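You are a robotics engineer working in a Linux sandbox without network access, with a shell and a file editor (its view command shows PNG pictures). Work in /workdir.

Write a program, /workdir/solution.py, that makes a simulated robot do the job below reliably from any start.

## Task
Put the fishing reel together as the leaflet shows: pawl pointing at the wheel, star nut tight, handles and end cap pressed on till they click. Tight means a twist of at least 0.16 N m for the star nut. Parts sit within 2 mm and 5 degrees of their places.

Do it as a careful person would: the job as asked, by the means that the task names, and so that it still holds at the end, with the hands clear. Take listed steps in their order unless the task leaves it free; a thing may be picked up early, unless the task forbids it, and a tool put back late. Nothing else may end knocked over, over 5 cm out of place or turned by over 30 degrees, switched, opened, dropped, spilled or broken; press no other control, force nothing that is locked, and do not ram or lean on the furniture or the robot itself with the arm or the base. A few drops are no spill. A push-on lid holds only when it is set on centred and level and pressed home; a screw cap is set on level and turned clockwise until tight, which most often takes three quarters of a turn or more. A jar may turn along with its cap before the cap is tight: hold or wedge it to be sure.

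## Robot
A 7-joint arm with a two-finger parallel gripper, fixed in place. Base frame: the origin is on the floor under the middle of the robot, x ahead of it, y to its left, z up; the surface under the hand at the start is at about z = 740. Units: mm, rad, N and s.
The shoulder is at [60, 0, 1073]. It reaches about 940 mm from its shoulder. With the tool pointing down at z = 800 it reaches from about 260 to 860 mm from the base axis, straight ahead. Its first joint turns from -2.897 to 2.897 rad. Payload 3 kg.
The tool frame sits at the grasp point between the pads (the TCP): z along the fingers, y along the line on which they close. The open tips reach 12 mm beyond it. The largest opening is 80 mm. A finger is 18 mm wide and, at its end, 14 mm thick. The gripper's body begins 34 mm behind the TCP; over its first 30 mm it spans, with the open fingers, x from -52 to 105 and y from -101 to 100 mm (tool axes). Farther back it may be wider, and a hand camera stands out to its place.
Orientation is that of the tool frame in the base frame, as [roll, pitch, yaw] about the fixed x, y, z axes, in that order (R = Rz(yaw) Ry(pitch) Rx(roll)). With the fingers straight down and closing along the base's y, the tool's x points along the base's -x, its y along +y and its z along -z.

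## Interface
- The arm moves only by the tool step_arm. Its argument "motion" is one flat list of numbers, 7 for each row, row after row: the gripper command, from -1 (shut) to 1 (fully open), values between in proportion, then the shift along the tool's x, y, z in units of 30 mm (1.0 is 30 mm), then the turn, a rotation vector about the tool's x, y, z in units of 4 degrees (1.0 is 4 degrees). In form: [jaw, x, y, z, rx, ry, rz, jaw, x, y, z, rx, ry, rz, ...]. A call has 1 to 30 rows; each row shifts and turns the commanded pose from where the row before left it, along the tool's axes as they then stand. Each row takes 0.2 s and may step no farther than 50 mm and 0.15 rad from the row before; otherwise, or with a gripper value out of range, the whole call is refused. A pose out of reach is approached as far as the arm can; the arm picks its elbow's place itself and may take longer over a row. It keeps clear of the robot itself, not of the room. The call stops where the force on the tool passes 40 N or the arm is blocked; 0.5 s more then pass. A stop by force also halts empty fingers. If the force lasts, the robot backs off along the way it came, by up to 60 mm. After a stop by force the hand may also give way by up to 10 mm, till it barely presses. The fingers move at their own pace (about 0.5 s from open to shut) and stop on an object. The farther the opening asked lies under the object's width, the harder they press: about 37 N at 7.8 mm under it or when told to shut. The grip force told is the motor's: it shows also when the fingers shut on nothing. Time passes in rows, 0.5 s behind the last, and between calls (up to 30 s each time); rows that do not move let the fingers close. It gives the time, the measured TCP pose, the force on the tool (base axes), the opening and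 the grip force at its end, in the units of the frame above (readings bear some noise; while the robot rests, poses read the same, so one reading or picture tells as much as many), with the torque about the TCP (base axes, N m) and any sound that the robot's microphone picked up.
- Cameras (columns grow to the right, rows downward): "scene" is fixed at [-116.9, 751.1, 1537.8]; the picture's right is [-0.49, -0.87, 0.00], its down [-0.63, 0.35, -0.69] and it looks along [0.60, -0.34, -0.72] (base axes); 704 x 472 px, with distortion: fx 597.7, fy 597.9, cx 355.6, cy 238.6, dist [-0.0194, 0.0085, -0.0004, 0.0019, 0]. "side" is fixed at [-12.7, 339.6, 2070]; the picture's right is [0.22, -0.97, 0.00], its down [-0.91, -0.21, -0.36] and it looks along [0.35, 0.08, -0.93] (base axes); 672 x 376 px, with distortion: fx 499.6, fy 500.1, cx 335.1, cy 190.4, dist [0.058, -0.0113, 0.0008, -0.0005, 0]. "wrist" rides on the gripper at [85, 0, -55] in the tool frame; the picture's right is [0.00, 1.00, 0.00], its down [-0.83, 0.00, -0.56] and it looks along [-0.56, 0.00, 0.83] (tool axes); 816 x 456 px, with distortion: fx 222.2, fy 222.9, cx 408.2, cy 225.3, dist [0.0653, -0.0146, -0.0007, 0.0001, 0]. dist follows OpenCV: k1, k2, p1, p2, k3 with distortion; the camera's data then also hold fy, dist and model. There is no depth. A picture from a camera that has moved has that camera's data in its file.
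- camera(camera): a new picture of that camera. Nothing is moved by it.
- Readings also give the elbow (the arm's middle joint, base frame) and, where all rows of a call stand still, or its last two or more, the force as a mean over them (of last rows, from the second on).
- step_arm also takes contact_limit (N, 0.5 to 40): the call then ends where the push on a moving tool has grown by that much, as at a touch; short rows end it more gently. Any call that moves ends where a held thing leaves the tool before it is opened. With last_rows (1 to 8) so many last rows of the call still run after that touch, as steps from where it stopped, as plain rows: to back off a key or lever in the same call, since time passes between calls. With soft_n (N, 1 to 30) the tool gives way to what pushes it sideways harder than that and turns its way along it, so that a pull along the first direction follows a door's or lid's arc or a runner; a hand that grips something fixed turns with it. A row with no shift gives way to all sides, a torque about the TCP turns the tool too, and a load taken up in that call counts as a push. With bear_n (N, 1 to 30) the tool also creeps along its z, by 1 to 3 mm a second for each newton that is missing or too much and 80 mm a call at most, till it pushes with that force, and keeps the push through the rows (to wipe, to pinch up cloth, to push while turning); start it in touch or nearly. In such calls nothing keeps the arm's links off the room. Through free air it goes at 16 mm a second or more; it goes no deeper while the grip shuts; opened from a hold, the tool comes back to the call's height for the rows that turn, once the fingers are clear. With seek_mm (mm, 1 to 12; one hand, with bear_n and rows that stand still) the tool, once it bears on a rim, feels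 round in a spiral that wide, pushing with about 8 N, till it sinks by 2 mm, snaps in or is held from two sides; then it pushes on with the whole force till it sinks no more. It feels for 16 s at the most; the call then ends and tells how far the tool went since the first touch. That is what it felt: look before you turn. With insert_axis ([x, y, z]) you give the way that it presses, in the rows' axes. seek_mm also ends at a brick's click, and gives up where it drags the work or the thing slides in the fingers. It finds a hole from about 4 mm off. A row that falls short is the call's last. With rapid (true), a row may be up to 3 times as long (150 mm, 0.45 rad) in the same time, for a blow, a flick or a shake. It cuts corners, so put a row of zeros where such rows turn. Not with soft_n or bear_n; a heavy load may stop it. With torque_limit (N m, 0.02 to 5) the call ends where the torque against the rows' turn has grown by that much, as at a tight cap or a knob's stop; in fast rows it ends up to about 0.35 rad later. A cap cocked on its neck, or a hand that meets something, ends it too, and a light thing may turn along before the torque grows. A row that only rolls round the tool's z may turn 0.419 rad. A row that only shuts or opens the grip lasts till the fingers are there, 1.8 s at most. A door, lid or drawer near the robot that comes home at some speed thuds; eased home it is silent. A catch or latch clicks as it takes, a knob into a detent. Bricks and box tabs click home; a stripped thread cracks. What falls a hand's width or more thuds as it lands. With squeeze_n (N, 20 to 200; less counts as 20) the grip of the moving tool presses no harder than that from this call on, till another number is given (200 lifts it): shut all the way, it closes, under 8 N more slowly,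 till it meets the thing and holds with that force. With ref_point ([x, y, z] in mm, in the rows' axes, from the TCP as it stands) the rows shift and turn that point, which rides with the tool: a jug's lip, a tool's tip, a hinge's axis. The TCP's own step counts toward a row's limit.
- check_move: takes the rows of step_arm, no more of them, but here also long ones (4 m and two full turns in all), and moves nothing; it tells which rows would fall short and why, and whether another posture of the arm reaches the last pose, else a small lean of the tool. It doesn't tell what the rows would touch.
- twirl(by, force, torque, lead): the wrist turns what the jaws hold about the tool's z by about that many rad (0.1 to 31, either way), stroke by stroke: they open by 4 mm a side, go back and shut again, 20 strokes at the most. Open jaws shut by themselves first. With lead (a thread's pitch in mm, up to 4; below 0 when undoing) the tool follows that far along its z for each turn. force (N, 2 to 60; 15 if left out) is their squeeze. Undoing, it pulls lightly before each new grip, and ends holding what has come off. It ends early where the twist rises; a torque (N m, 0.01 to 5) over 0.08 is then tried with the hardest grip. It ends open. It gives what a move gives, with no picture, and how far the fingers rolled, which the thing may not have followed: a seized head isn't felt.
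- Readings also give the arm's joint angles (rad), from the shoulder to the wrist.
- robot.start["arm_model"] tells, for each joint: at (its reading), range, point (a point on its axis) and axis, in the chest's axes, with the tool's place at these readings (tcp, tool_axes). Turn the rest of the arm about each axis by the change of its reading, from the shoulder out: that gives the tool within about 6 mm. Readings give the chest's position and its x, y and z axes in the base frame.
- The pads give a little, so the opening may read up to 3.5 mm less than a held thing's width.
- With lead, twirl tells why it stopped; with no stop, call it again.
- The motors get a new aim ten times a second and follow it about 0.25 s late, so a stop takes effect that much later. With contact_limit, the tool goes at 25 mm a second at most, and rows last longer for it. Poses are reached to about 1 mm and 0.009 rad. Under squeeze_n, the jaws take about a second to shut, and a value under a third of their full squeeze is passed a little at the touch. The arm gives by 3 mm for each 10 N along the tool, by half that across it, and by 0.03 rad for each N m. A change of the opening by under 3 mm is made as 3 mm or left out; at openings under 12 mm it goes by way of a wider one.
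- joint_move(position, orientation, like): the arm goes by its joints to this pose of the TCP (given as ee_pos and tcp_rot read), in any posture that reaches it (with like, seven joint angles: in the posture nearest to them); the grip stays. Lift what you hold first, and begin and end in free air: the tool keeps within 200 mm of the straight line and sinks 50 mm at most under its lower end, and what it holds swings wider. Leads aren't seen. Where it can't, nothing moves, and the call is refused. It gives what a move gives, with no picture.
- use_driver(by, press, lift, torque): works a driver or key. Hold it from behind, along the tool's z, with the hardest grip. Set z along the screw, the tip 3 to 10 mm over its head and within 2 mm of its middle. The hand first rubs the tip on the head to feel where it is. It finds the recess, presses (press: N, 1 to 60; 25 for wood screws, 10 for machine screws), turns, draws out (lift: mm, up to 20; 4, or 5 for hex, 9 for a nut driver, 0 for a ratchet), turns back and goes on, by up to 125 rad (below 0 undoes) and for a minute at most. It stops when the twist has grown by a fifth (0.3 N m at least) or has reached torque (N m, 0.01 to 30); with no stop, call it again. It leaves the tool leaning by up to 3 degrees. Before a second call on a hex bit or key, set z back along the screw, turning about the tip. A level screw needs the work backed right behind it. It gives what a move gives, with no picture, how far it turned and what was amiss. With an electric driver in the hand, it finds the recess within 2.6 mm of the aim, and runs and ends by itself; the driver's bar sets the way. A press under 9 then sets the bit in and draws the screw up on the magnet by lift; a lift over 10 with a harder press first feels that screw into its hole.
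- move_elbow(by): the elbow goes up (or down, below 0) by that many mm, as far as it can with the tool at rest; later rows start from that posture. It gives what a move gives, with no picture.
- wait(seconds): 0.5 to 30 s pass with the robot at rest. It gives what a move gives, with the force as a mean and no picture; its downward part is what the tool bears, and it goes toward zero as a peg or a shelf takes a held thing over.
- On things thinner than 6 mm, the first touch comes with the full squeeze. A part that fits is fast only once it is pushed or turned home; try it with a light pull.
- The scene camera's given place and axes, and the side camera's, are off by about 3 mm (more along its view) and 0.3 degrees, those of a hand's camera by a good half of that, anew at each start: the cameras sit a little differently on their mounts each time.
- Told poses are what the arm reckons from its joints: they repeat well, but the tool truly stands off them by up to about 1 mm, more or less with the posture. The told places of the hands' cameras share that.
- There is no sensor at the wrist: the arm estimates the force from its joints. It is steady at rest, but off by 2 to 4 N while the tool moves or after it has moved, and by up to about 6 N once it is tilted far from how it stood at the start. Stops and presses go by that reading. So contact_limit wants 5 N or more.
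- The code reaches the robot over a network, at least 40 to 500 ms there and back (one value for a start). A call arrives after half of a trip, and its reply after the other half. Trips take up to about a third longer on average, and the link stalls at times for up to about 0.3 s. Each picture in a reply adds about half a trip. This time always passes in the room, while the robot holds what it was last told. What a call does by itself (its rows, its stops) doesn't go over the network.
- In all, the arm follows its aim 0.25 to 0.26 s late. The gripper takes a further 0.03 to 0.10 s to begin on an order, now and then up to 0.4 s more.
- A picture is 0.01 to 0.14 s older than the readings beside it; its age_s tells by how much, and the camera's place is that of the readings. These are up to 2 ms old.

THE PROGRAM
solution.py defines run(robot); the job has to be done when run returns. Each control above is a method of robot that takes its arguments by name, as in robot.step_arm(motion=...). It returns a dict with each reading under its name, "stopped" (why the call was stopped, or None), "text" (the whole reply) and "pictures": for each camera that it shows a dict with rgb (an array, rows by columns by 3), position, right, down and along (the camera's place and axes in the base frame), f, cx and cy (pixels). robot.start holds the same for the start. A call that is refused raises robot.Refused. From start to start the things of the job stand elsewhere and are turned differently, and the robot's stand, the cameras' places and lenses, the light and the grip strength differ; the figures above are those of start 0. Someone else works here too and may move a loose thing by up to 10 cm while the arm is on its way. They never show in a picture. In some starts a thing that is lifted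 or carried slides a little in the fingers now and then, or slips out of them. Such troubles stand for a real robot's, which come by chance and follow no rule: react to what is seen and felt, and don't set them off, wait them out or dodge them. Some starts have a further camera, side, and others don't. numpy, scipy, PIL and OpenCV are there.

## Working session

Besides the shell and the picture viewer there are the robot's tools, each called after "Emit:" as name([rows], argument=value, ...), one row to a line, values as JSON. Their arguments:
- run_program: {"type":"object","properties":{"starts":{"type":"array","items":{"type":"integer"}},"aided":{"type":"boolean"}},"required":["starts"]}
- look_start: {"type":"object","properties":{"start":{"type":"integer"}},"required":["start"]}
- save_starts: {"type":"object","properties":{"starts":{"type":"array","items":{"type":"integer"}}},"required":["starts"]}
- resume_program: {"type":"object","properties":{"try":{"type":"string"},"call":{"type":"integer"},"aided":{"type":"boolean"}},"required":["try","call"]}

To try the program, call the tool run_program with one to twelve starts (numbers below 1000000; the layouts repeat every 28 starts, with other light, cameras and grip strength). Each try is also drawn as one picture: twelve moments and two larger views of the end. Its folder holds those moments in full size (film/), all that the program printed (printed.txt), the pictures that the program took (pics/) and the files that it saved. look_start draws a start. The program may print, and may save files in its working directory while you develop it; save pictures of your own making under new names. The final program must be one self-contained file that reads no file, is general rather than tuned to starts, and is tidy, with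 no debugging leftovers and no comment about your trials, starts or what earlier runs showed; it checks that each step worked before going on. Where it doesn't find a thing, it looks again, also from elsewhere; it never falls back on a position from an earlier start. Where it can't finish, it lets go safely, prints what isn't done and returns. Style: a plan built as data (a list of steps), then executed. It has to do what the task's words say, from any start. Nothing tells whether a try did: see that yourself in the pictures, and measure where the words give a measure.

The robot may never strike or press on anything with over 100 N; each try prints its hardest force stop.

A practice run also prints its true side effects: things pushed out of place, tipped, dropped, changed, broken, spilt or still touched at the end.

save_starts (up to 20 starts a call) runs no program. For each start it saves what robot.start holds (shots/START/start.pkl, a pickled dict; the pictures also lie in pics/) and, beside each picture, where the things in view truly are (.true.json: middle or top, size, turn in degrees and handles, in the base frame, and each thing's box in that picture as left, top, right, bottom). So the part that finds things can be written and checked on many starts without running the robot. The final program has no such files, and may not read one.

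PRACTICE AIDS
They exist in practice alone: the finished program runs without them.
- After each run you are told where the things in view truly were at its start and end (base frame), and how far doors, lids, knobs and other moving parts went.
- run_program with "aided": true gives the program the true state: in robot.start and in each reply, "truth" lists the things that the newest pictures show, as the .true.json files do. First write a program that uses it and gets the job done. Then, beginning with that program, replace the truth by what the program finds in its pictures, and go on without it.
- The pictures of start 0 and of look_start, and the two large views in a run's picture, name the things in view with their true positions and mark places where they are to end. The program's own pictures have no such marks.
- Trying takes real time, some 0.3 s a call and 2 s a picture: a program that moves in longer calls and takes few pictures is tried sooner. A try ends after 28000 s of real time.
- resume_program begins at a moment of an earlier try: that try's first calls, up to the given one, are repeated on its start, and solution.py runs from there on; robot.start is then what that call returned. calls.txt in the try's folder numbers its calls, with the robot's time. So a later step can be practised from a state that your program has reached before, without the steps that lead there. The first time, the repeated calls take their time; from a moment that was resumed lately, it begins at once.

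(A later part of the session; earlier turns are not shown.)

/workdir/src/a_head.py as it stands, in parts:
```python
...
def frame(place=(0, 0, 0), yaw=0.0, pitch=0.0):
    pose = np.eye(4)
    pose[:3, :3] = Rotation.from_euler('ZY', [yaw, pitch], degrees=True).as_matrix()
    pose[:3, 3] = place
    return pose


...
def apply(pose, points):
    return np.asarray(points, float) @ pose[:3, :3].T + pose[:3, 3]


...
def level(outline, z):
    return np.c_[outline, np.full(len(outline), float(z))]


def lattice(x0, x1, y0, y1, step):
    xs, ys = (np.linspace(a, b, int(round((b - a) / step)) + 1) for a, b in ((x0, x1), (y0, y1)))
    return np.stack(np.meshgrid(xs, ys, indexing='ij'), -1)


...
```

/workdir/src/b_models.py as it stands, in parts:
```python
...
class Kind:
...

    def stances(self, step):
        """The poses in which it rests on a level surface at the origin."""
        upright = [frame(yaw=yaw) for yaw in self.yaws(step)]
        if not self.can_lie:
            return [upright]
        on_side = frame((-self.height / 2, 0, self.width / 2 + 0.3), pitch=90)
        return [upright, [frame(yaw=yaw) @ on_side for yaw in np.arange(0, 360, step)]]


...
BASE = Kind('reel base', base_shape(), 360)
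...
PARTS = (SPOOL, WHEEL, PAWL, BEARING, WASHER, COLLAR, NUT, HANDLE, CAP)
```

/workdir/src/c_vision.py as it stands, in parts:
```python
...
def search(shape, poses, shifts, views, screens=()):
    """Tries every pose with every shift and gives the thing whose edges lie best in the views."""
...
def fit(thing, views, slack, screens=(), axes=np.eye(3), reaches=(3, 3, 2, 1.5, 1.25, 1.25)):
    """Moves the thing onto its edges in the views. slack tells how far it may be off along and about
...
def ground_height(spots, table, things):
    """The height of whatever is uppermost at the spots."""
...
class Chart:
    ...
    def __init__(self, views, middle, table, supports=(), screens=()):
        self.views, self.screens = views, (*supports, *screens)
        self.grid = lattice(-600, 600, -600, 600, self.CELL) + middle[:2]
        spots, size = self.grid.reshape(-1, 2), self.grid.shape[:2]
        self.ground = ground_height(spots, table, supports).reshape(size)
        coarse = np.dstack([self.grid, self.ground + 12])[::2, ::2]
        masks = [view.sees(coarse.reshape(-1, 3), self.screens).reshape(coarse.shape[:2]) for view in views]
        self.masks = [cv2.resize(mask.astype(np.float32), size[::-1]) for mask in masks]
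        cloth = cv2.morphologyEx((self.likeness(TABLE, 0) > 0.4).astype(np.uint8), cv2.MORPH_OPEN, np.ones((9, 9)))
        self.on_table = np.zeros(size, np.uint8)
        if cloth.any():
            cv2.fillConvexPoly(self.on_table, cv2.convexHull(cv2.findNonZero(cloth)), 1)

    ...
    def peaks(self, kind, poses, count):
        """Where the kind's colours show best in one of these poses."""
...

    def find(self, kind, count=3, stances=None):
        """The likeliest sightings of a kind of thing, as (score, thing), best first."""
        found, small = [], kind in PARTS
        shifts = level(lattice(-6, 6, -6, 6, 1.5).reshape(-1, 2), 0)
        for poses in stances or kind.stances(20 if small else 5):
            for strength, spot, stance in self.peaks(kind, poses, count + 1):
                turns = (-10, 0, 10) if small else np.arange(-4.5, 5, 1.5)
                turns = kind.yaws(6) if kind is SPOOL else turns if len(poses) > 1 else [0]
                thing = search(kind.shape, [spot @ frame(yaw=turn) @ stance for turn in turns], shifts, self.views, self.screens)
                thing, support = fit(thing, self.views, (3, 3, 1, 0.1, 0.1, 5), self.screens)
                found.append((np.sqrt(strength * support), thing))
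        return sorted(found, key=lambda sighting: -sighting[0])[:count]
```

```bash
cd /workdir; python3 - <<'E'
s=open('src/c_vision.py').read()
a=s.index("    def find(self, kind")
s=s[:a]+'''    def find(self, kind, count=3, stances=None):
        """The likeliest sightings of a kind of thing, as (score, thing), best first."""
        found = []
        shifts = level(lattice(-7.5, 7.5, -7.5, 7.5, 1.5).reshape(-1, 2), 0)
        for poses in stances or kind.stances(6 if kind.period == 180 or kind is BASE else 15):
            for strength, spot, stance in self.peaks(kind, poses, count + 1):
                nearby = poses if kind in PARTS else [frame(yaw=turn) @ stance for turn in np.arange(-4.5, 5, 1.5)]
                thing = search(kind.shape, [spot @ pose for pose in nearby], shifts, self.views, self.screens)
                thing, support = fit(thing, self.views, (3, 3, 1, 0.1, 0.1, 5), self.screens)
                found.append((np.sqrt(strength * support), thing))
        best = []
        for score, thing in sorted(found, key=lambda sighting: -sighting[0]):
            if all(np.linalg.norm(kind.middle(thing) - kind.middle(other)) > 18 for _, other in best):
                best.append((score, thing))
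        return best[:count]

'''
s=s.replace("self.ground = ground_height(spots, table, supports).reshape(size)","self.ground = maximum_filter(ground_height(spots, table, supports).reshape(size), 5)")
open('src/c_vision.py','w').write(s)
s=open('src/b_models.py').read()
s=s.replace('''    def stances(self, step):''','''    def middle(self, thing):
        return apply(thing.pose, UP * self.height / 2)

    def stances(self, step):''')
open('src/b_models.py','w').write(s)
E
python3 dev/t10.py
```

```text
0 [129.  10.] -4 spo 62:0,19X|whe 85:1,26X|paw 81:0,25X|bea 50:3,50:2,35X,23X|was 58:1,23X|col 75:1,19X|nut 69:0,27X|han 77:1,73:2,33X,26X|cap 66:1,45XL 7
1 [161.   6.] 0 spo 67:3,19X|whe 82:1,21X|paw 80:1,17X|bea 45:1,43:1,29X,15X|was 35X,32X|col 78:1,26X|nut 83:1,23X|han 64:2,63XU,62:2,36X|cap 67:2,38XL 7
2 [ 144. -100.] 3 spo 68:0,20X|whe 88:2,30X|paw 84:1|bea 45:3,45:2,30X,23X|was 34:4,28X|col 89:1,26X|nut 95:2,27X|han 81:0,81:1,61X,35X|cap 72:1,53XL 7
3 [160.  14.] -1 spo 66:2,12X|whe 81:1,30X|paw 84:1|bea 46:4,38:3,29X,18X|was 34X,29X|col 87:1,27X|nut 82:1,29X|han 77:3,71:2,43XU,31XU|cap 67:1,38X 7
4 [161.  -4.] 0 spo 62:1,14X|whe 89:3,28X|paw 84:1,18X|bea 55:4,48:5,26X,17X|was 63:3,31X|col 91:2,27X|nut 81:4,30X|han 78:1,71:3,49X,28XU|cap 75:2,58XL 7
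5 [154. -87.] 3 spo 64:1,13X|whe 70:1,27X|paw 76:1|bea 36:4,35:3,34X,23X|was 24X,22X|col 89:1,28X|nut 86:2,31X|han 67:1,64:0,42X,37XU|cap 71:0,52XL 7
6 [158. -62.] 1 spo 60:1,21X|whe 71:1,27X|paw 75:1|bea 39:0,39:1,28X,17X|was 42:1,27X|col 75:1,29X|nut 79:0,27X|han 74:1,72:1,66XU,24X|cap 73:0,47XL 7
7 [127.  89.] 7 spo 81:1,18X|whe 75:0,21X|paw 84:0,21X|bea 49:1,47:2,28X,20X|was 57:0,29X|col 86:1,23X|nut 77:1,28X|han 79:2,77X,69:4,51X|cap 67:1,49XL 9
8 [155.  10.] 0 spo 50:1,21X|whe 54:2,24X|paw 80:2|bea 56:1,43:3,30X,22X|was 55:2,25X|col 65:1,25X|nut 77:1,23X|han 66:0,57:0,34X,28XU|cap 59:1,36XL 8
9 [149. -36.] 0 spo 61:3,17X|whe 66:3,21X|paw 80:2,21X|bea 44:6,41:5,33X,30X|was 33X,30X|col 79:6,23X|nut 72:3,28X|han 69:3,64:2,42X,30X|cap 65:3,35XL 8
10 [132.  41.] 6 spo 49:3,17X|whe 58:2,28X|paw 70:2,19X|bea 45:5,35:4,27X,25X|was 44:5,22X|col 44:2,30X|nut 59:3,32X|han 70:3,62:3,41XU,39X|cap 73:3,48XL 8
11 [129.  97.] -2 spo 68:1,12X|whe 74:1,28X|paw 90:0,19X|bea 52:2,47:1,26X,18X|was 48:7,32X|col 87:1,17X|nut 81:1,27X|han 78:1,75:2,73XU,48X|cap 74:1,40XL 7
```

```bash
cd /workdir && ls . src dev runs | head -150 && cat src/a_head.py src/b_models.py
```

```text
.:
dev
pics
runs
shots
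solution.py
src
start0
viz

dev:
e1.py
e10.py
e11.py
e12.py
e2.py
e3.py
e4.py
e5.py
e6.py
e7.py
e8.py
e9.py
fix.pkl
lib.py
mini.py
pr.sh
sheet.py
survey.py
t1.py
t10.py
t2.py
t3.py
t4.py
t5.py
t6.py
t7.py
t8.py
t9.py
util.py

runs:
002_start1
004_start27
005_start27
006_start27
007_start27
008_start27
009_start27
010_start27
011_start27
012_start27
013_start27
014_start27
015_start27
016_start27
017_start0
017_start1
017_start10
017_start11
017_start2
017_start3
017_start4
017_start5
017_start6
017_start7
017_start8
017_start9
018_start12
018_start16
018_start2
018_start22
018_start24
018_start3
018_start5
018_start9

src:
a_head.py
b_models.py
c_vision.py
"""Puts the fishing reel together as its leaflet shows.

Every thing has a small solid model. The models serve to find and measure the things in the
pictures of the hand's camera, and to keep the hand clear of them. Lengths are in mm, angles in
degrees. A thing's pose is a 4 x 4 matrix; a pose of the tool is [x, y, z, yaw, tilt].
"""
import functools
import itertools
from dataclasses import dataclass

import cv2
import numpy as np
from scipy.ndimage import maximum_filter
from scipy.spatial import ConvexHull
from scipy.spatial.transform import Rotation

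UP = np.array([0.0, 0.0, 1.0])


class Setback(Exception):
    """An attempt went wrong; the step can be tried again."""


# ---------------------------------------------------------------- geometry

def frame(place=(0, 0, 0), yaw=0.0, pitch=0.0):
    pose = np.eye(4)
    pose[:3, :3] = Rotation.from_euler('ZY', [yaw, pitch], degrees=True).as_matrix()
    pose[:3, 3] = place
    return pose


def tool_frame(pose):
    """Fingers down and the camera on the -x side at yaw 0; a tilt above 0 lowers the camera."""
    return frame(pose[:3], pose[3], -pose[4]) @ np.diag([-1.0, 1.0, -1.0, 1.0])


def apply(pose, points):
    return np.asarray(points, float) @ pose[:3, :3].T + pose[:3, 3]


def heading(vector):
    return np.degrees(np.arctan2(vector[1], vector[0]))


def towards_yaw(yaw):
    return np.array([np.cos(np.radians(yaw)), np.sin(np.radians(yaw)), 0.0])


def lean_of(pose):
    return np.degrees(np.arccos(np.clip(pose[2, 2], -1, 1)))


def wrap(angle, period=360.0):
    return (angle + period / 2) % period - period / 2


def unit(vectors):
    return vectors / (np.linalg.norm(vectors, axis=-1, keepdims=True) + 1e-9)


def circle(radius, count=20, at=(0, 0)):
    turn = np.arange(count) * 2 * np.pi / count
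    return np.c_[np.cos(turn), np.sin(turn)] * radius + at


def rectangle(x0, x1, y0, y1):
    return np.array([[x0, y0], [x1, y0], [x1, y1], [x0, y1]], float)


def level(outline, z):
    return np.c_[outline, np.full(len(outline), float(z))]


def lattice(x0, x1, y0, y1, step):
    xs, ys = (np.linspace(a, b, int(round((b - a) / step)) + 1) for a, b in ((x0, x1), (y0, y1)))
    return np.stack(np.meshgrid(xs, ys, indexing='ij'), -1)


class Shape:
    """Convex solids, the edges that show in a picture, and points of known colour."""

    def __init__(self, spacing=1.2):
        self.spacing = spacing
        self.solids, self.drums, self.paints = [], [], []
        self.points, self.tangents, self.skin = np.zeros((3, 0, 3))

    def line(self, start, end):
        start, end = np.asarray(start, float), np.asarray(end, float)
        count = max(1, int(round(np.linalg.norm(end - start) / self.spacing)))
        points = start + np.outer((np.arange(count) + 0.5) / count, end - start)
        self.points = np.r_[self.points, points]
        self.tangents = np.r_[self.tangents, np.tile(unit(end - start), (count, 1))]
        return self

    def loop(self, corners):
        for start, end in zip(corners, np.roll(corners, -1, 0)):
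            self.line(start, end)
        return self

    def rings(self, z, *radii, at=(0, 0)):
        for radius in radii:
            spokes = level(circle(1, max(10, int(2 * np.pi * radius / self.spacing))), 0)
            self.points = np.r_[self.points, spokes * radius + [*at, z]]
            self.tangents = np.r_[self.tangents, np.cross(UP, spokes)]
        return self

    def solid(self, corners):
        corners = np.asarray(corners, float)
        planes = np.unique(ConvexHull(corners).equations.round(4), axis=0)
        middle = corners.mean(0)
        self.solids.append((planes, middle, np.linalg.norm(corners - middle, axis=1).max()))
        low, high = corners.min(0), corners.max(0)
        grid = np.stack(np.meshgrid(*(np.linspace(a, b, int((b - a) / 10) + 2) for a, b in zip(low, high))), -1)
        grid = grid.reshape(-1, 3)
        depth = (grid @ planes[:, :3].T + planes[:, 3]).max(1)
        self.skin = np.r_[self.skin, corners, grid[(depth < 0.1) & (depth > -7)]]
        return self

    def block(self, outline, bottom, top):
        return self.solid(np.r_[level(outline, bottom), level(outline, top)])

    def drum(self, radius, bottom, top, at=(0, 0), top_radius=None, outlined=True):
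        count, top_radius = 32 if radius > 40 else 16, top_radius or radius
        if outlined:
            self.drums.append((np.array([*at, bottom], float), radius, (top_radius - radius) / (top - bottom), top - bottom))
        return self.solid(np.r_[level(circle(radius, count, at), bottom), level(circle(top_radius, count, at), top)])

    def paint(self, colour, inside, outside=()):
        """The colour shows at the points inside, and not at those outside."""
        self.paints.append((colour, np.asarray(inside, float), np.asarray(outside, float).reshape(-1, 2)))
        return self

    def edges(self, pose, eye):
        """Edge points and their directions in the room, with the outlines of the drums seen from eye."""
        points, tangents = [self.points], [self.tangents]
        local_eye = apply(np.linalg.inv(pose), eye)
        for foot, radius, flare, height in self.drums:
            towards = (local_eye - foot) * [1, 1, 0]
            cosine = (radius + flare * (local_eye - foot)[2]) / (np.linalg.norm(towards) + 1e-9)
            if abs(cosine) < 0.9:
                heights = np.arange(self.spacing / 2, height, self.spacing)
                for side in (-1, 1):
                    spoke = cosine * unit(towards) + side * np.sqrt(1 - cosine ** 2) * np.cross(UP, unit(towards))
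                    points.append(foot + radius * spoke + np.outer(heights, UP + flare * spoke))
                    tangents.append(np.tile(unit(UP + flare * spoke), (len(heights), 1)))
        return apply(pose, np.concatenate(points)), np.concatenate(tangents) @ pose[:3, :3].T

    def entry(self, pose, eye, points, shrink=0.4):
        """How far along each ray from eye (0) to a point (1) the shape begins; infinite where it is missed."""
        inverse = np.linalg.inv(pose)
        rays = (points - eye) @ inverse[:3, :3].T
        eye = apply(inverse, eye) + 0 * rays
        directions = unit(rays)
        first = np.full(len(rays), np.inf)
        for planes, middle, radius in self.solids:
            near = np.linalg.norm(np.cross(middle - eye, directions), axis=1) < radius
            rate = rays[near] @ planes[:, :3].T
            rate[np.abs(rate) < 1e-9] = 1e-9
            meet = -(eye[near] @ planes[:, :3].T + planes[:, 3] + shrink) / rate
            enter = np.where(rate < 0, meet, -np.inf).max(1, initial=0.0)
            leave = np.where(rate > 0, meet, np.inf).min(1, initial=np.inf)
            first[near] = np.minimum(first[near], np.where(enter < leave, enter, np.inf))
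        return first

    def gap(self, pose, points, most=40.0):
        """The distance from the shape to the nearest of the points, a little short at its corners."""
        local = apply(np.linalg.inv(pose), points)
        for planes, middle, radius in self.solids:
            near = local[((local - middle) ** 2).sum(1) < (radius + max(most, 0)) ** 2]
            if len(near):
                most = min(most, (near @ planes[:, :3].T + planes[:, 3]).max(1).min())
        return most


@dataclass(eq=False)
class Thing:
    shape: Shape
    pose: np.ndarray

    @property
    def place(self):
        return self.pose[:3, 3]

    @property
    def yaw(self):
        return heading(self.pose[:3, 0])


# ---------------------------------------------------------------- models

# Colours as (mean, spread) of [log red/green, log blue/green, log green], less the table's.
BRASS = (0.60, -0.80, 0.25), (0.16, 0.28, 0.60)
BLACK = (0.35, 0.00, -0.45), (0.12, 0.10, 0.40)
RED = (1.30, -0.12, -0.30), (0.30, 0.14, 0.50)
STEEL = (0.38, -0.05, 0.35), (0.11, 0.13, 0.50)
CREAM = (0.37, -0.07, 0.70), (0.10, 0.12, 0.35)
LEATHER = (0.68, -0.60, 0.35), (0.10, 0.14, 0.30)
SEAL = (0.85, -0.06, 0.05), (0.30, 0.12, 0.50)
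VARNISH = (0.85, -0.42, -0.20), (0.20, 0.20, 0.40)
WOOD = (0.66, -0.47, 0.00), (0.10, 0.12, 0.35)
BLUE = (0.07, 0.19, 0.00), (0.13, 0.07, 0.30)
TABLE = (0.00, 0.00, 0.00), (0.16, 0.10, 0.60)
PAPER = (0.42, -0.16, 0.20), (0.12, 0.14, 0.60)

SPINDLE_TOP = np.array([0.0, 0.0, 140.0])
PAWL_PIN = np.array([0.0, -41.7, 45.5])
HANDLE_PIN = np.array([54.2, 0.0, 46.5])


def disc_shape(radius, height, rings, colour, paint_radius, wall_shows=True):
    shape = Shape().drum(radius, 0, height, outlined=wall_shows).rings(height, radius, *rings)
    if wall_shows:
        shape.rings(0, radius)
    return shape.paint(colour, level(circle(paint_radius), height), np.r_[circle(radius + 7), circle(1, 5)])


def pawl_shape():
    turn = np.radians(np.linspace(69.5, 290.5, 14))
    outline = np.r_[7.15 * np.c_[np.cos(turn), np.sin(turn)], [[20.4, 0]]]
    shape = Shape().drum(7.15, 0, 11.6).block(outline, 0, 11.6)
    shape.loop(level(outline, 11.6)).loop(level(outline, 0)).rings(11.6, 3.45)
    face = [(6, 0), (7, 2), (7, -2), (9, 0), (11, 0), (13, 0), (2, 5), (2, -5)]
    return shape.paint(RED, level(face, 11.6), circle(21, at=(5, 0)))


def nut_shape():
    shape, outline = Shape().drum(16.1, 0, 12.3, outlined=False).rings(12.3, 5.25), []
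    lobe = [(15.4, -4.8), (22.4, -4), (23.9, -2), (23.9, 2), (22.4, 4), (15.4, 4.8), (13.9, 8)]
    for yaw in range(0, 360, 60):
        corners = apply(frame(yaw=yaw), level(lobe, 12.3))
        shape.block(corners[:6, :2], 0, 12.3)
        outline.extend(corners)
    face = np.r_[circle(10.5, 12), circle(19, 6)]
    return shape.loop(np.array(outline)).paint(STEEL, level(face, 12.3), np.r_[circle(31), circle(1, 5)])


def spool_shape():
    shape = Shape(2.5).drum(70.3, 0, 28.7, outlined=False).drum(20.9, 28.7, 42.9, outlined=False)
    shape.rings(28.7, 70.3).rings(42.9, 20.9, 14.45)
    shape.spacing = 1.2
    for at in (HANDLE_PIN[:2], -HANDLE_PIN[:2]):
        shape.drum(2.8, 28.7, 46, at).rings(46, 2.1, at=at).rings(28.7, 2.8, at=at)
    return shape.paint(VARNISH, level(np.r_[circle(40), circle(63)], 28.7), circle(90))


def handle_shape():
    """The origin is at the mouth of the hole; z points to the head."""
    shape = Shape().drum(10.6, 0, 19).drum(10.6, 19, 27.3, top_radius=11.9).drum(11.9, 27.3, 31, top_radius=8.2)
    shape.rings(0, 10.4, 3.4).rings(27.3, 11.9).rings(31, 8.2)
    return shape.paint(CREAM, [(0, y, z) for y in (-5, 0, 5) for z in (7, 13, 19, 25)], circle(27))


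def cap_shape():
    shape = Shape().drum(8.85, 0, 13.4).drum(8.85, 13.4, 18, top_radius=5)
    shape.rings(0, 8.85).rings(13.4, 8.85).rings(18, 5)
    return shape.paint(BRASS, level(np.r_[circle(4, 6), circle(1.5, 3)], 15), np.r_[circle(15), circle(20)])


def base_shape():
    """The origin is on the table under the spindle; x points to the foot at the back."""
    board = rectangle(-84.8, 100.1, -85.1, 85.1)
    shape = Shape(3).block(board, 0, 28).loop(level(board, 28)).drum(72, 28, 35, outlined=False).rings(35, 72)
    shape.rings(28, 72).block(rectangle(88, 93, -36, 36), 28, 46).block(rectangle(70, 90, -10, 10), 28, 35)
    shape.spacing = 1.2
    shape.drum(9, 35, 39.5, outlined=False).rings(39.5, 9).drum(4.75, 39.5, SPINDLE_TOP[2]).rings(SPINDLE_TOP[2], 4)
    shape.drum(2.5, 35, PAWL_PIN[2], PAWL_PIN[:2], outlined=False)
    for x in (-9.5, 9.5):
        guide = rectangle(x - 1.6, x + 1.6, -50.1, -33.2)
        shape.block(guide, 35, 38.4).loop(level(guide, 38.4))
    wood = [(x, y) for x in (-76, -60, 60, 76, 92) for y in (-62, 62, -78, 78)] + [(-79, 0), (0, 79), (0, -79)]
    beside = [(x, y) for x in (-70, 0, 90) for y in (-110, 110)]
    return shape.paint(BLUE, level(circle(58), 35)).paint(WOOD, level(wood, 28), beside)


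def rack_shape():
    board = rectangle(-30, 30, -80, 80)
    shape = Shape(3).block(board, 0, 7.5).loop(level(board, 7.5))
    for y in (-50, 0, 50):
        shape.block(rectangle(-25, 25, y - 3.5, y + 3.5), 7.5, 15)
    wood = [(x, y) for x in (-22, 0, 22) for y in (-73, -25, 25, 73)]
    beside = [(x, y) for x in (-42, 42) for y in (-60, -20, 20, 60)] + [(0, -90), (0, 90)]
    return shape.paint(WOOD, level(wood, 7.5), beside)


def leaflet_shape():
    """The origin is the middle of the lower edge; the sheet leans back along x."""
    sheet = np.array([[0, -210, 3], [0, 210, 3], [112, 210, 265], [112, -210, 265]], float)
    shape = Shape(6).solid(np.r_[sheet, sheet + [8, 0, 0]]).block(rectangle(0, 190, -210, 210), 0, 4).loop(sheet)
    across = np.linspace(-200, 200, 21)
    before = [(-12, y) for y in across] + [(8, y) for y in (-245, -235, -225, 225, 235, 245)]
    return shape.paint(PAPER, [(x, y, 12) for x in (5, 12) for y in across], before)


@functools.lru_cache(maxsize=None)
def hand_shape(opening):
    """The gripper, its camera and the wrist, in the tool's axes."""
    shape = Shape()
    for side in (-1, 1):
        tip = [(x, y, z) for x in (-9, 9) for y in (0, 14) for z in (-6, 12)]
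        shank = [(x, y, z) for x in (-10.5, 10.5) for y, z in ((8, -6), (15, -5), (26, -21), (26, -34), (11, -34))]
        for corners in (tip, shank):
            shape.solid((np.array(corners, float) + [0, opening / 2, 0]) * [1, side, 1])
    shape.solid(np.r_[level(rectangle(-22, 22, -101, 101), -34), level(rectangle(-32, 32, -102, 102), -62),
                      level(rectangle(-32, 32, -102, 102), -100)])
    return shape


def body_shape():
    """What rides on the hand outside the camera's view."""
    shape = Shape().block(rectangle(-54, -28, -45, 45), -90, -38).drum(62, -265, -100, outlined=False)
    camera = [(x, y, z) for y in (-45, 45) for x, z in ((95, -49), (106, -60), (90, -95), (70, -64))]
    return shape.solid(camera).block(rectangle(30, 90, -30, 30), -125, -75)


def pad_shape(opening):
    """The edges of the two dark pads, on which the hand's camera is calibrated."""
    lines = np.array([[(8.8, 9.43, -4), (8.8, 9.43, 7.5)], [(-7, 8.42, -5.47), (7, 8.42, -5.47)],
                      [(8.8, 1, 9.5), (8.8, 8, 9.5)], [(8.8, 1.5, -5.47), (8.8, 7.5, -5.47)],
                      [(8.8, 14.39, -3.5), (8.8, 14.39, 7.5)]]) + [0, opening / 2, 0]
    shape = Shape(0.9)
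    for start, end in np.r_[lines, lines * [1, -1, 1]]:
        shape.line(start, end)
    return shape


@dataclass(eq=False)
class Kind:
    """A sort of thing. period: the turn after which it looks the same, 0 if it is round.
    width: between the pads. hold: how high over its foot the grasp point belongs.
    tilts: the least, the best and the greatest tilt of the tool against its axis."""
    name: str
    shape: Shape
    period: float = 0.0
    height: float = 0.0
    width: float = 0.0
    hold: float = 13.0
    tilts: tuple = (-25, 0, 28)
    can_lie: bool = False

    def yaws(self, step):
        return np.arange(0, self.period or 1, step)

    def middle(self, thing):
        return apply(thing.pose, UP * self.height / 2)

    def stances(self, step):
        """The poses in which it rests on a level surface at the origin."""
        upright = [frame(yaw=yaw) for yaw in self.yaws(step)]
        if not self.can_lie:
            return [upright]
        on_side = frame((-self.height / 2, 0, self.width / 2 + 0.3), pitch=90)
        return [upright, [frame(yaw=yaw) @ on_side for yaw in np.arange(0, 360, step)]]


BODY = body_shape()
BASE = Kind('reel base', base_shape(), 360)
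RACK = Kind('rack', rack_shape(), 180)
LEAFLET = Kind('leaflet', leaflet_shape(), 360)
WHEEL = Kind('click wheel', disc_shape(18.7, 10, [5.7], BRASS, 12), 0, 10, 37)
PAWL = Kind('pawl', pawl_shape(), 360, 12, 14, 19.5, (24, 28, 30))
BEARING = Kind('bearing', disc_shape(13, 7.7, [10.7, 8.1, 5.5], SEAL, 9.4, False), 0, 8, 26, 11.5)
SPOOL = Kind('spool', spool_shape(), 180, 43, 42, 46, (-12, 0, 24))
WASHER = Kind('washer', disc_shape(14.9, 3.2, [5.55], LEATHER, 10.5, False), 0, 4, 30, 10)
COLLAR = Kind('collar', disc_shape(16.8, 8.7, [5.7], BLACK, 11.5), 0, 9, 34)
NUT = Kind('star nut', nut_shape(), 60, 13, 44)
HANDLE = Kind('handle', handle_shape(), 0, 31, 22, 22.5, (-10, 55, 62), can_lie=True)
CAP = Kind('end cap', cap_shape(), 0, 18, 18, 14.5, (-25, 0, 62), can_lie=True)
PARTS = (SPOOL, WHEEL, PAWL, BEARING, WASHER, COLLAR, NUT, HANDLE, CAP)
```

```bash
cd /workdir && cat src/c_vision.py && cat dev/lib.py
```

```text
# ---------------------------------------------------------------- pictures

class View:
    """A picture with its camera, and the things that are known to stand in its way."""

    def __init__(self, picture, screens=(), shift=(0, 0, 0), table_tone=(0, 0, 0)):
        self.axes = np.array([picture['right'], picture['down'], picture['along']], float)
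        self.eye = np.array(picture['position'], float) + np.dot(shift, self.axes)
        self.focal = np.array([picture['f'], picture.get('fy', picture['f'])])
        self.middle = np.array([picture['cx'], picture['cy']])
        self.distortion = picture.get('dist', [0] * 5)
        self.screens = list(screens)
        image = cv2.GaussianBlur(np.asarray(picture['rgb'], np.float32), (0, 0), 0.6)
        self.size = np.array(image.shape[1::-1])
        across, down = (cv2.Scharr(image, cv2.CV_32F, *way) / 32 for way in ((1, 0), (0, 1)))
        self.slopes = np.dstack([(a * b).mean(2) for a, b in ((across, across), (across, down), (down, down))])
        self.light = cv2.GaussianBlur(image.mean(2), (0, 0), 2.5) + 40
        red, green, blue = np.moveaxis(np.log(image + 8), 2, 0)
        self.tones = np.dstack([red - green, blue - green, green])
        self.table_tone = np.array(table_tone, float)

    def project(self, points):
        local = (points - self.eye) @ self.axes.T
        depth = np.maximum(local[..., 2], 1e-3)
        x, y = np.clip(local[..., 0] / depth, -2, 2), np.clip(local[..., 1] / depth, -2, 2)
        k1, k2, p1, p2, k3 = self.distortion
        r2 = np.minimum(x * x + y * y, 5.0)
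        scale = 1 + r2 * (k1 + r2 * (k2 + r2 * k3))
        bent = np.stack([x * scale + 2 * p1 * x * y + p2 * (r2 + 2 * x * x),
                         y * scale + p1 * (r2 + 2 * y * y) + 2 * p2 * x * y], -1)
        return bent * self.focal + self.middle

    def sees(self, points, screens=()):
        pixels = self.project(points)
        seen = ((pixels > 3) & (pixels < self.size - 4)).all(1) & ((points - self.eye) @ self.axes[2] > 10)
        for thing in (*self.screens, *screens):
            seen[seen] = thing.shape.entry(thing.pose, self.eye, points[seen]) >= 1
        return seen

    @staticmethod
    def sample(image, pixels):
        """Reads an image at a 2-D array of pixel positions."""
        return cv2.remap(image, pixels.astype(np.float32), None, cv2.INTER_LINEAR, borderMode=cv2.BORDER_REPLICATE)

    def find_table_tone(self):
        """The colour of the blue-green table top, to which all other colours are referred."""
        tones = self.tones[::4, ::4].reshape(-1, 3)
        cloth = tones[(tones[:, 0] < -0.2) & (np.abs(tones[:, 1]) < 0.2)]
        return np.median(cloth if len(cloth) > 100 else tones, axis=0)

    def likeness(self, colour, points):
        """From 0 to 1: how like the colour the picture is at a 2-D array of points."""
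        mean, spread = np.array(colour)
        tones = self.sample(self.tones, self.project(points)) - self.table_tone
        return np.exp(-0.5 * (((tones - mean) / spread) ** 2).sum(-1))

    def contrast(self, pixels, normals):
        """The strength of edges across the normals, in grey values per pixel, and the same from 0 to 1."""
        xx, xy, yy = np.moveaxis(self.sample(self.slopes, pixels), -1, 0)
        nx, ny = normals[..., 0], normals[..., 1]
        power = np.maximum(xx * nx * nx + 2 * xy * nx * ny + yy * ny * ny, 0)
        strength = np.sqrt(power)
        aligned = power / (xx + yy + 1e-6)
        return strength, aligned ** 2 * strength / (strength + 0.03 * self.sample(self.light, pixels))

    def trace(self, thing, screens=()):
        """The thing's visible edge points: in the room, in the picture, their normals there, and px per mm."""
        points, tangents = thing.shape.edges(thing.pose, self.eye)
        seen = self.sees(points, (thing, *screens))
        points, tangents = points[seen], tangents[seen]
        pixels = self.project(points)
        motion = np.stack([self.project(points + 0.1 * axis) - pixels for axis in np.eye(3)], -1) / 0.1
        along = unit(np.einsum('nij,nj->ni', motion, tangents))
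        return points, pixels, np.c_[-along[:, 1], along[:, 0]], motion


def search(shape, poses, shifts, views, screens=()):
    """Tries every pose with every shift and gives the thing whose edges lie best in the views."""
    best_score, best_pose = -1.0, poses[0]
    for pose in poses:
        total, count = np.zeros(len(shifts)), 8.0
        for view in views:
            points, pixels, normals, motion = view.trace(Thing(shape, pose), screens)
            if len(points):
                total += view.contrast(pixels + np.einsum('nij,sj->sni', motion, shifts), normals)[1].sum(1)
                count += len(points)
        if total.max() / count > best_score:
            best_score, best_pose = total.max() / count, frame(shifts[total.argmax()]) @ pose
    return Thing(shape, best_pose)


def nearest_edges(view, pixels, normals, reach):
    """For each point, how far along its normal the likeliest edge lies (px), and how clear that edge is."""
    steps = np.arange(-reach - 0.5, reach + 0.6, 0.25)
    strength, clearness = view.contrast(pixels[:, None] + steps[:, None] * normals[:, None], normals[:, None])
    strength = cv2.GaussianBlur(strength, (7, 1), 1.5)
    before, here, after = strength[:, :-2], strength[:, 1:-1], strength[:, 2:]
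    merit = clearness[:, 1:-1] * ((here > before) & (here >= after))
    rows = np.arange(len(pixels))
    best = (merit * np.sqrt(here) * np.exp(-(steps[1:-1] / reach) ** 2)).argmax(1)
    a, b, c = before[rows, best], here[rows, best], after[rows, best]
    return steps[best + 1] + 0.125 * np.clip((c - a) / (2 * b - a - c + 1e-6), -1, 1), merit[rows, best]


def fit(thing, views, slack, screens=(), axes=np.eye(3), reaches=(3, 3, 2, 1.5, 1.25, 1.25)):
    """Moves the thing onto its edges in the views. slack tells how far it may be off along and about
    the axes. Gives the fitted thing and the share of its edges that were found."""
    scale = np.r_[slack[:3], np.radians(slack[3:])]
    state, pose, support = np.zeros(6), thing.pose, 0.0
    for reach in reaches:
        matrix, pull, found, count = np.eye(6), -state, 0.0, 8.0
        for view in views:
            points, pixels, normals, motion = view.trace(Thing(thing.shape, pose), screens)
            if len(points):
                offsets, clearness = nearest_edges(view, pixels, normals, reach)
                rates = np.einsum('ni,nij->nj', normals, motion)
                rates = np.c_[rates @ axes, np.cross(points - pose[:3, 3], rates) @ axes] * scale
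                weights = 3 * clearness ** 2 / (1 + (offsets / (0.35 * reach)) ** 2)
                matrix += rates.T @ (rates * weights[:, None])
                pull = pull + rates.T @ (weights * offsets)
                found += ((clearness > 0.35) & (np.abs(offsets) < 0.8)).sum()
                count += len(points)
        state = state + np.linalg.solve(matrix, pull)
        pose = thing.pose.copy()
        pose[:3, 3] += axes @ (state * scale)[:3]
        pose[:3, :3] = Rotation.from_rotvec(axes @ (state * scale)[3:]).as_matrix() @ pose[:3, :3]
        support = found / count
    return Thing(thing.shape, pose), support


def colour_match(thing, views, screens=()):
    """From 0 to 1: how well the thing's worst-matching colour agrees with the views."""
    matches = []
    for colour, points, _ in thing.shape.paints:
        points = apply(thing.pose, points)
        seen = [(view, points[view.sees(points, screens)]) for view in views]
        values = [view.likeness(colour, spots[None])[0] for view, spots in seen if len(spots)]
        matches.append(np.concatenate(values).mean() if values else 0.0)
    return min(matches)


def ground_height(spots, table, things):
    """The height of whatever is uppermost at the spots."""
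    floor = level(spots, table)
    depth = np.ones(len(floor))
    for thing in things:
        near = np.linalg.norm(spots - thing.place[:2], axis=1) < np.linalg.norm(thing.shape.skin, axis=1).max()
        entry = thing.shape.entry(thing.pose, floor[near] + 300 * UP, floor[near], shrink=0)
        depth[near] = np.minimum(depth[near], entry)
    return table + 300 * (1 - depth)


class Chart:
    """The table seen from above, put together from several views."""
    CELL = 2.5

    def __init__(self, views, middle, table, supports=(), screens=()):
        self.views, self.screens = views, (*supports, *screens)
        self.grid = lattice(-600, 600, -600, 600, self.CELL) + middle[:2]
        spots, size = self.grid.reshape(-1, 2), self.grid.shape[:2]
        self.ground = maximum_filter(ground_height(spots, table, supports).reshape(size), 5)
        coarse = np.dstack([self.grid, self.ground + 12])[::2, ::2]
        masks = [view.sees(coarse.reshape(-1, 3), self.screens).reshape(coarse.shape[:2]) for view in views]
        self.masks = [cv2.resize(mask.astype(np.float32), size[::-1]) for mask in masks]
        cloth = cv2.morphologyEx((self.likeness(TABLE, 0) > 0.4).astype(np.uint8), cv2.MORPH_OPEN, np.ones((9, 9)))
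        self.on_table = np.zeros(size, np.uint8)
        if cloth.any():
            cv2.fillConvexPoly(self.on_table, cv2.convexHull(cv2.findNonZero(cloth)), 1)

    def likeness(self, colour, height):
        points = np.dstack([self.grid, self.ground + height])
        total = sum(view.likeness(colour, points) * mask for view, mask in zip(self.views, self.masks))
        return (total / np.maximum(sum(self.masks), 1)).astype(np.float32)

    def response(self, image, inside, outside):
        """At every cell, the image's mean over the offsets inside less its mean over those outside."""
        reach = int(np.abs(np.r_[inside, outside]).max() / self.CELL) + 2
        kernel = np.zeros((2 * reach + 1,) * 2, np.float32)
        for offsets, sign in ((inside, 1), (outside, -1)):
            np.add.at(kernel, tuple((offsets / self.CELL + reach).round().astype(int).T), sign / max(len(offsets), 1))
        return cv2.filter2D(image, -1, kernel, borderType=cv2.BORDER_CONSTANT)

    def peaks(self, kind, poses, count):
        """Where the kind's colours show best in one of these poses."""
        images = [self.likeness(colour, apply(poses[0], inside)[:, 2].mean()) for colour, inside, _ in kind.shape.paints]
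        best, choice = np.zeros(self.ground.shape), np.zeros(self.ground.shape, int)
        for index, pose in enumerate(poses):
            turn = frame(yaw=heading(pose[:3, 1]) - 90)
            score = np.prod([np.maximum(self.response(image, apply(pose, inside)[:, :2], apply(turn, level(outside, 0))[:, :2]), 0)
                             for image, (_, inside, outside) in zip(images, kind.shape.paints)], axis=0) * self.on_table
            choice[score > best] = index
            best = np.maximum(best, score)
        cells = np.argwhere((best == maximum_filter(best, 9)) & (best > 0.1))
        cells = sorted(map(tuple, cells), key=lambda cell: -best[cell])[:count]
        return [(best[cell], frame((*self.grid[cell], self.ground[cell])), poses[choice[cell]]) for cell in cells]

    def find(self, kind, count=3, stances=None):
        """The likeliest sightings of a kind of thing, as (score, thing), best first."""
        found = []
        shifts = level(lattice(-7.5, 7.5, -7.5, 7.5, 1.5).reshape(-1, 2), 0)
        for poses in stances or kind.stances(6 if kind.period == 180 or kind is BASE else 15):
            for strength, spot, stance in self.peaks(kind, poses, count + 1):
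                nearby = poses if kind in PARTS else [frame(yaw=turn) @ stance for turn in np.arange(-4.5, 5, 1.5)]
                thing = search(kind.shape, [spot @ pose for pose in nearby], shifts, self.views, self.screens)
                thing, support = fit(thing, self.views, (3, 3, 1, 0.1, 0.1, 5), self.screens)
                found.append((np.sqrt(strength * support), thing))
        best = []
        for score, thing in sorted(found, key=lambda sighting: -sighting[0]):
            if all(np.linalg.norm(kind.middle(thing) - kind.middle(other)) > 18 for _, other in best):
                best.append((score, thing))
        return best[:count]

import sys,glob; sys.path.insert(0,'/workdir/dev')
from util import loadpic,save,start,truth,tri,onplane,ortho
import json,pickle,time
exec(''.join(open(f).read() for f in sorted(glob.glob('/workdir/src/*.py'))))
np.set_printoptions(precision=2,suppress=True,linewidth=160)
def toolof(p):
    """tool frame from a wrist picture's told camera"""
    A=np.array([p['right'],p['down'],p['along']]); 
    C=np.array([[0,1,0],[-np.cos(CA),0,-np.sin(CA)],[-np.sin(CA),0,np.cos(CA)]])
    T=np.eye(4); T[:3,:3]=A.T@C; T[:3,3]=np.array(p['position'])-T[:3,:3]@[85,0,-55]; return T
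CA=np.arctan2(.5619,.8272)
def draw(p,view,things,screens=(),k=4,pad=14,size=None):
    px=[view.trace(t,screens)[1] for t in things]; allp=np.concatenate(px)
    if not len(allp): allp=view.project(things[0].place[None])
    c=(allp.min(0)+allp.max(0))/2; h=(allp.max(0)-allp.min(0)).max()/2+pad
    size=size or int(2*h*k); k=size/(2*h)
    M=np.array([[-k,0,size/2+k*c[0]],[0,-k,size/2+k*c[1]]])
    im=cv2.warpAffine(p['rgb'],M,(size,size),flags=cv2.INTER_CUBIC)
    for q in allp@M[:,:2].T+M[:,2]: cv2.circle(im,(int(q[0]*16),int(q[1]*16)),18,(255,0,255),-1,cv2.LINE_AA,4)
    return im
def sheet(ims,cols,name='viz/a.png'):
    ims=list(ims)
    while len(ims)%cols: ims.append(ims[0]*0)
    save('/workdir/'+name,np.vstack([np.hstack(ims[i:i+cols]) for i in range(0,len(ims),cols)]))
_cal={}
def calib(s):
    if s not in _cal:
        st=start(s); p=st['pictures']['wrist']; T=np.eye(4); T[:3,:3]=Rotation.from_euler('xyz',st['tcp_rot']).as_matrix(); T[:3,3]=st['ee_pos']
        v=View(p); G=np.stack(np.meshgrid(*[np.arange(-5.6,5.7,.7)]*3),-1).reshape(-1,3)
        t,q=fit(search(pad_shape(80),[T],G,[v]),[v],(5,5,5,.01,.01,.01)); _cal[s]=v.axes@(T[:3,3]-t.place)
    return _cal[s]
def getview(run,n,opening=80):
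    d=glob.glob(f'/workdir/runs/{run}' if '_' in run else f'/workdir/runs/{run}_*')[0]; s=int(d.split('start')[-1])
    p=loadpic(f'{d}/pics/{n:03d}_wrist.png'); v=View(p,[Thing(hand_shape(opening),toolof(p))],calib(s)); v.p=p; return v
def dataset(run,tags=None):
    """yields (start, meta entry, view, base pose)"""
    for d in sorted(glob.glob(f'/workdir/runs/{run}_*')):
        s=int(d.split('start')[-1]); meta=pickle.load(open(d+'/meta.pkl','rb')); S=[m for m in meta if m['tag']=='S'][0]
        c,sn=np.cos(np.radians(S['yaw'])),np.sin(np.radians(S['yaw'])); R=np.array([[c,-sn],[sn,c]]); pos=R@((R.T@S['S']/10).round()*10)
        files=sorted(glob.glob(d+'/pics/*_wrist.png'))[1:]
        for f,m in zip(files,[m for m in meta if m['tag']!='S']):
            if tags and m['tag'] not in tags: continue
            p=loadpic(f); T=np.eye(4); T[:3,:3]=Rotation.from_euler('xyz',m['rot']).as_matrix(); T[:3,3]=m['ee']; m['T']=T
            v=View(p,[Thing(hand_shape(80),T)],calib(s)); v.p=p
            v.table_tone=tone(s)
            yield s,m,v,frame((*pos,740),S['yaw'])
def tune(build,x0,items,name='',sig=.7,rot=.01):
    x=np.array(x0,float); k=len(x); D=[np.zeros(4) for _ in items]
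    for reach in (3,2.5,2,1.5,1.25,1.25):
        sh=build(x); shs=[build(x+1e-5*e) for e in np.eye(k)]
        H=np.eye(k)*.02; b=(x0-x)*.02; keep=[]; R=[]
        for (pose0,v,scr),d in zip(items,D):
            pose=frame(d[:3])@pose0@frame(yaw=d[3]); X,Tn=sh.edges(pose,v.eye); seen=v.sees(X,[Thing(sh,pose),*scr])
            if seen.sum()<5: keep.append(None); continue
            X,Tn=X[seen],Tn[seen]; px=v.project(X); al=unit(v.project(X+.1*Tn)-px); n=np.c_[-al[:,1],al[:,0]]
            off,cl=nearest_edges(v,px,n,reach); w=cl**2/(1+(off/(.3*reach))**2)
            J=np.zeros((len(X),k))
            for i,s2 in enumerate(shs):
                Y=s2.edges(pose,v.eye)[0]
                if len(Y)==len(seen): J[:,i]=((v.project(Y[seen])-px)*n).sum(1)/1e-5
            K=np.array([((v.project(X+.01*e)-px)*n).sum(1)/.01 for e in np.eye(3)]+[((v.project(X+1e-4*np.cross(pose[:3,2],X-pose[:3,3]))-px)*n).sum(1)/1e-4*np.pi/180]).T
            P=np.diag(1/np.array([sig,sig,sig*.7,rot])**2); A=K.T@(K*w[:,None])+P; Bm=K.T@(J*w[:,None]); g=K.T@(w*off)-P@d
            H+=J.T@(J*w[:,None])-Bm.T@np.linalg.solve(A,Bm); b+=J.T@(w*off)-Bm.T@np.linalg.solve(A,g); keep.append((A,Bm,g)); R.append(off[cl>.35])
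        dx=np.linalg.solve(H,b); x=x+dx
        for d,kk in zip(D,keep):
            if kk: d+=np.linalg.solve(kk[0],kk[2]-kk[1]@dx)
    print(name,x,'res',round(np.median(np.abs(np.concatenate(R))),2),'pose sd',np.std(D,0),np.mean(D,0)); return x
HEIGHT=dict(wheel=10,bearing=8,washer=4,collar=9,pawl=12,nut=13,cap=18,spool=47,handle=31)
def truepose(t):
    k=t['name'].split()[-1]; c=np.array(t['centre'],float)
    if k=='handle': return frame((*c[:2],751.3),t['yaw'],88.5)@frame((0,0,-15.5))
    z=755 if k in('bearing','washer') else 740
    if k=='pawl': return frame((*c[:2],z),t['yaw']-180)@frame((-6.5,0,0))
    return frame((*c[:2],z),t['yaw'])
def nearest_truth(m):
    c=[t for t in m['truth'] if m['tag'] in t['name']]
    return min(c,key=lambda t:np.hypot(*(np.array(t['centre'][:2])-m['ee'][:2]))) if c else None
def tone(s): return View(start(s)['pictures']['wrist']).find_table_tone()
```

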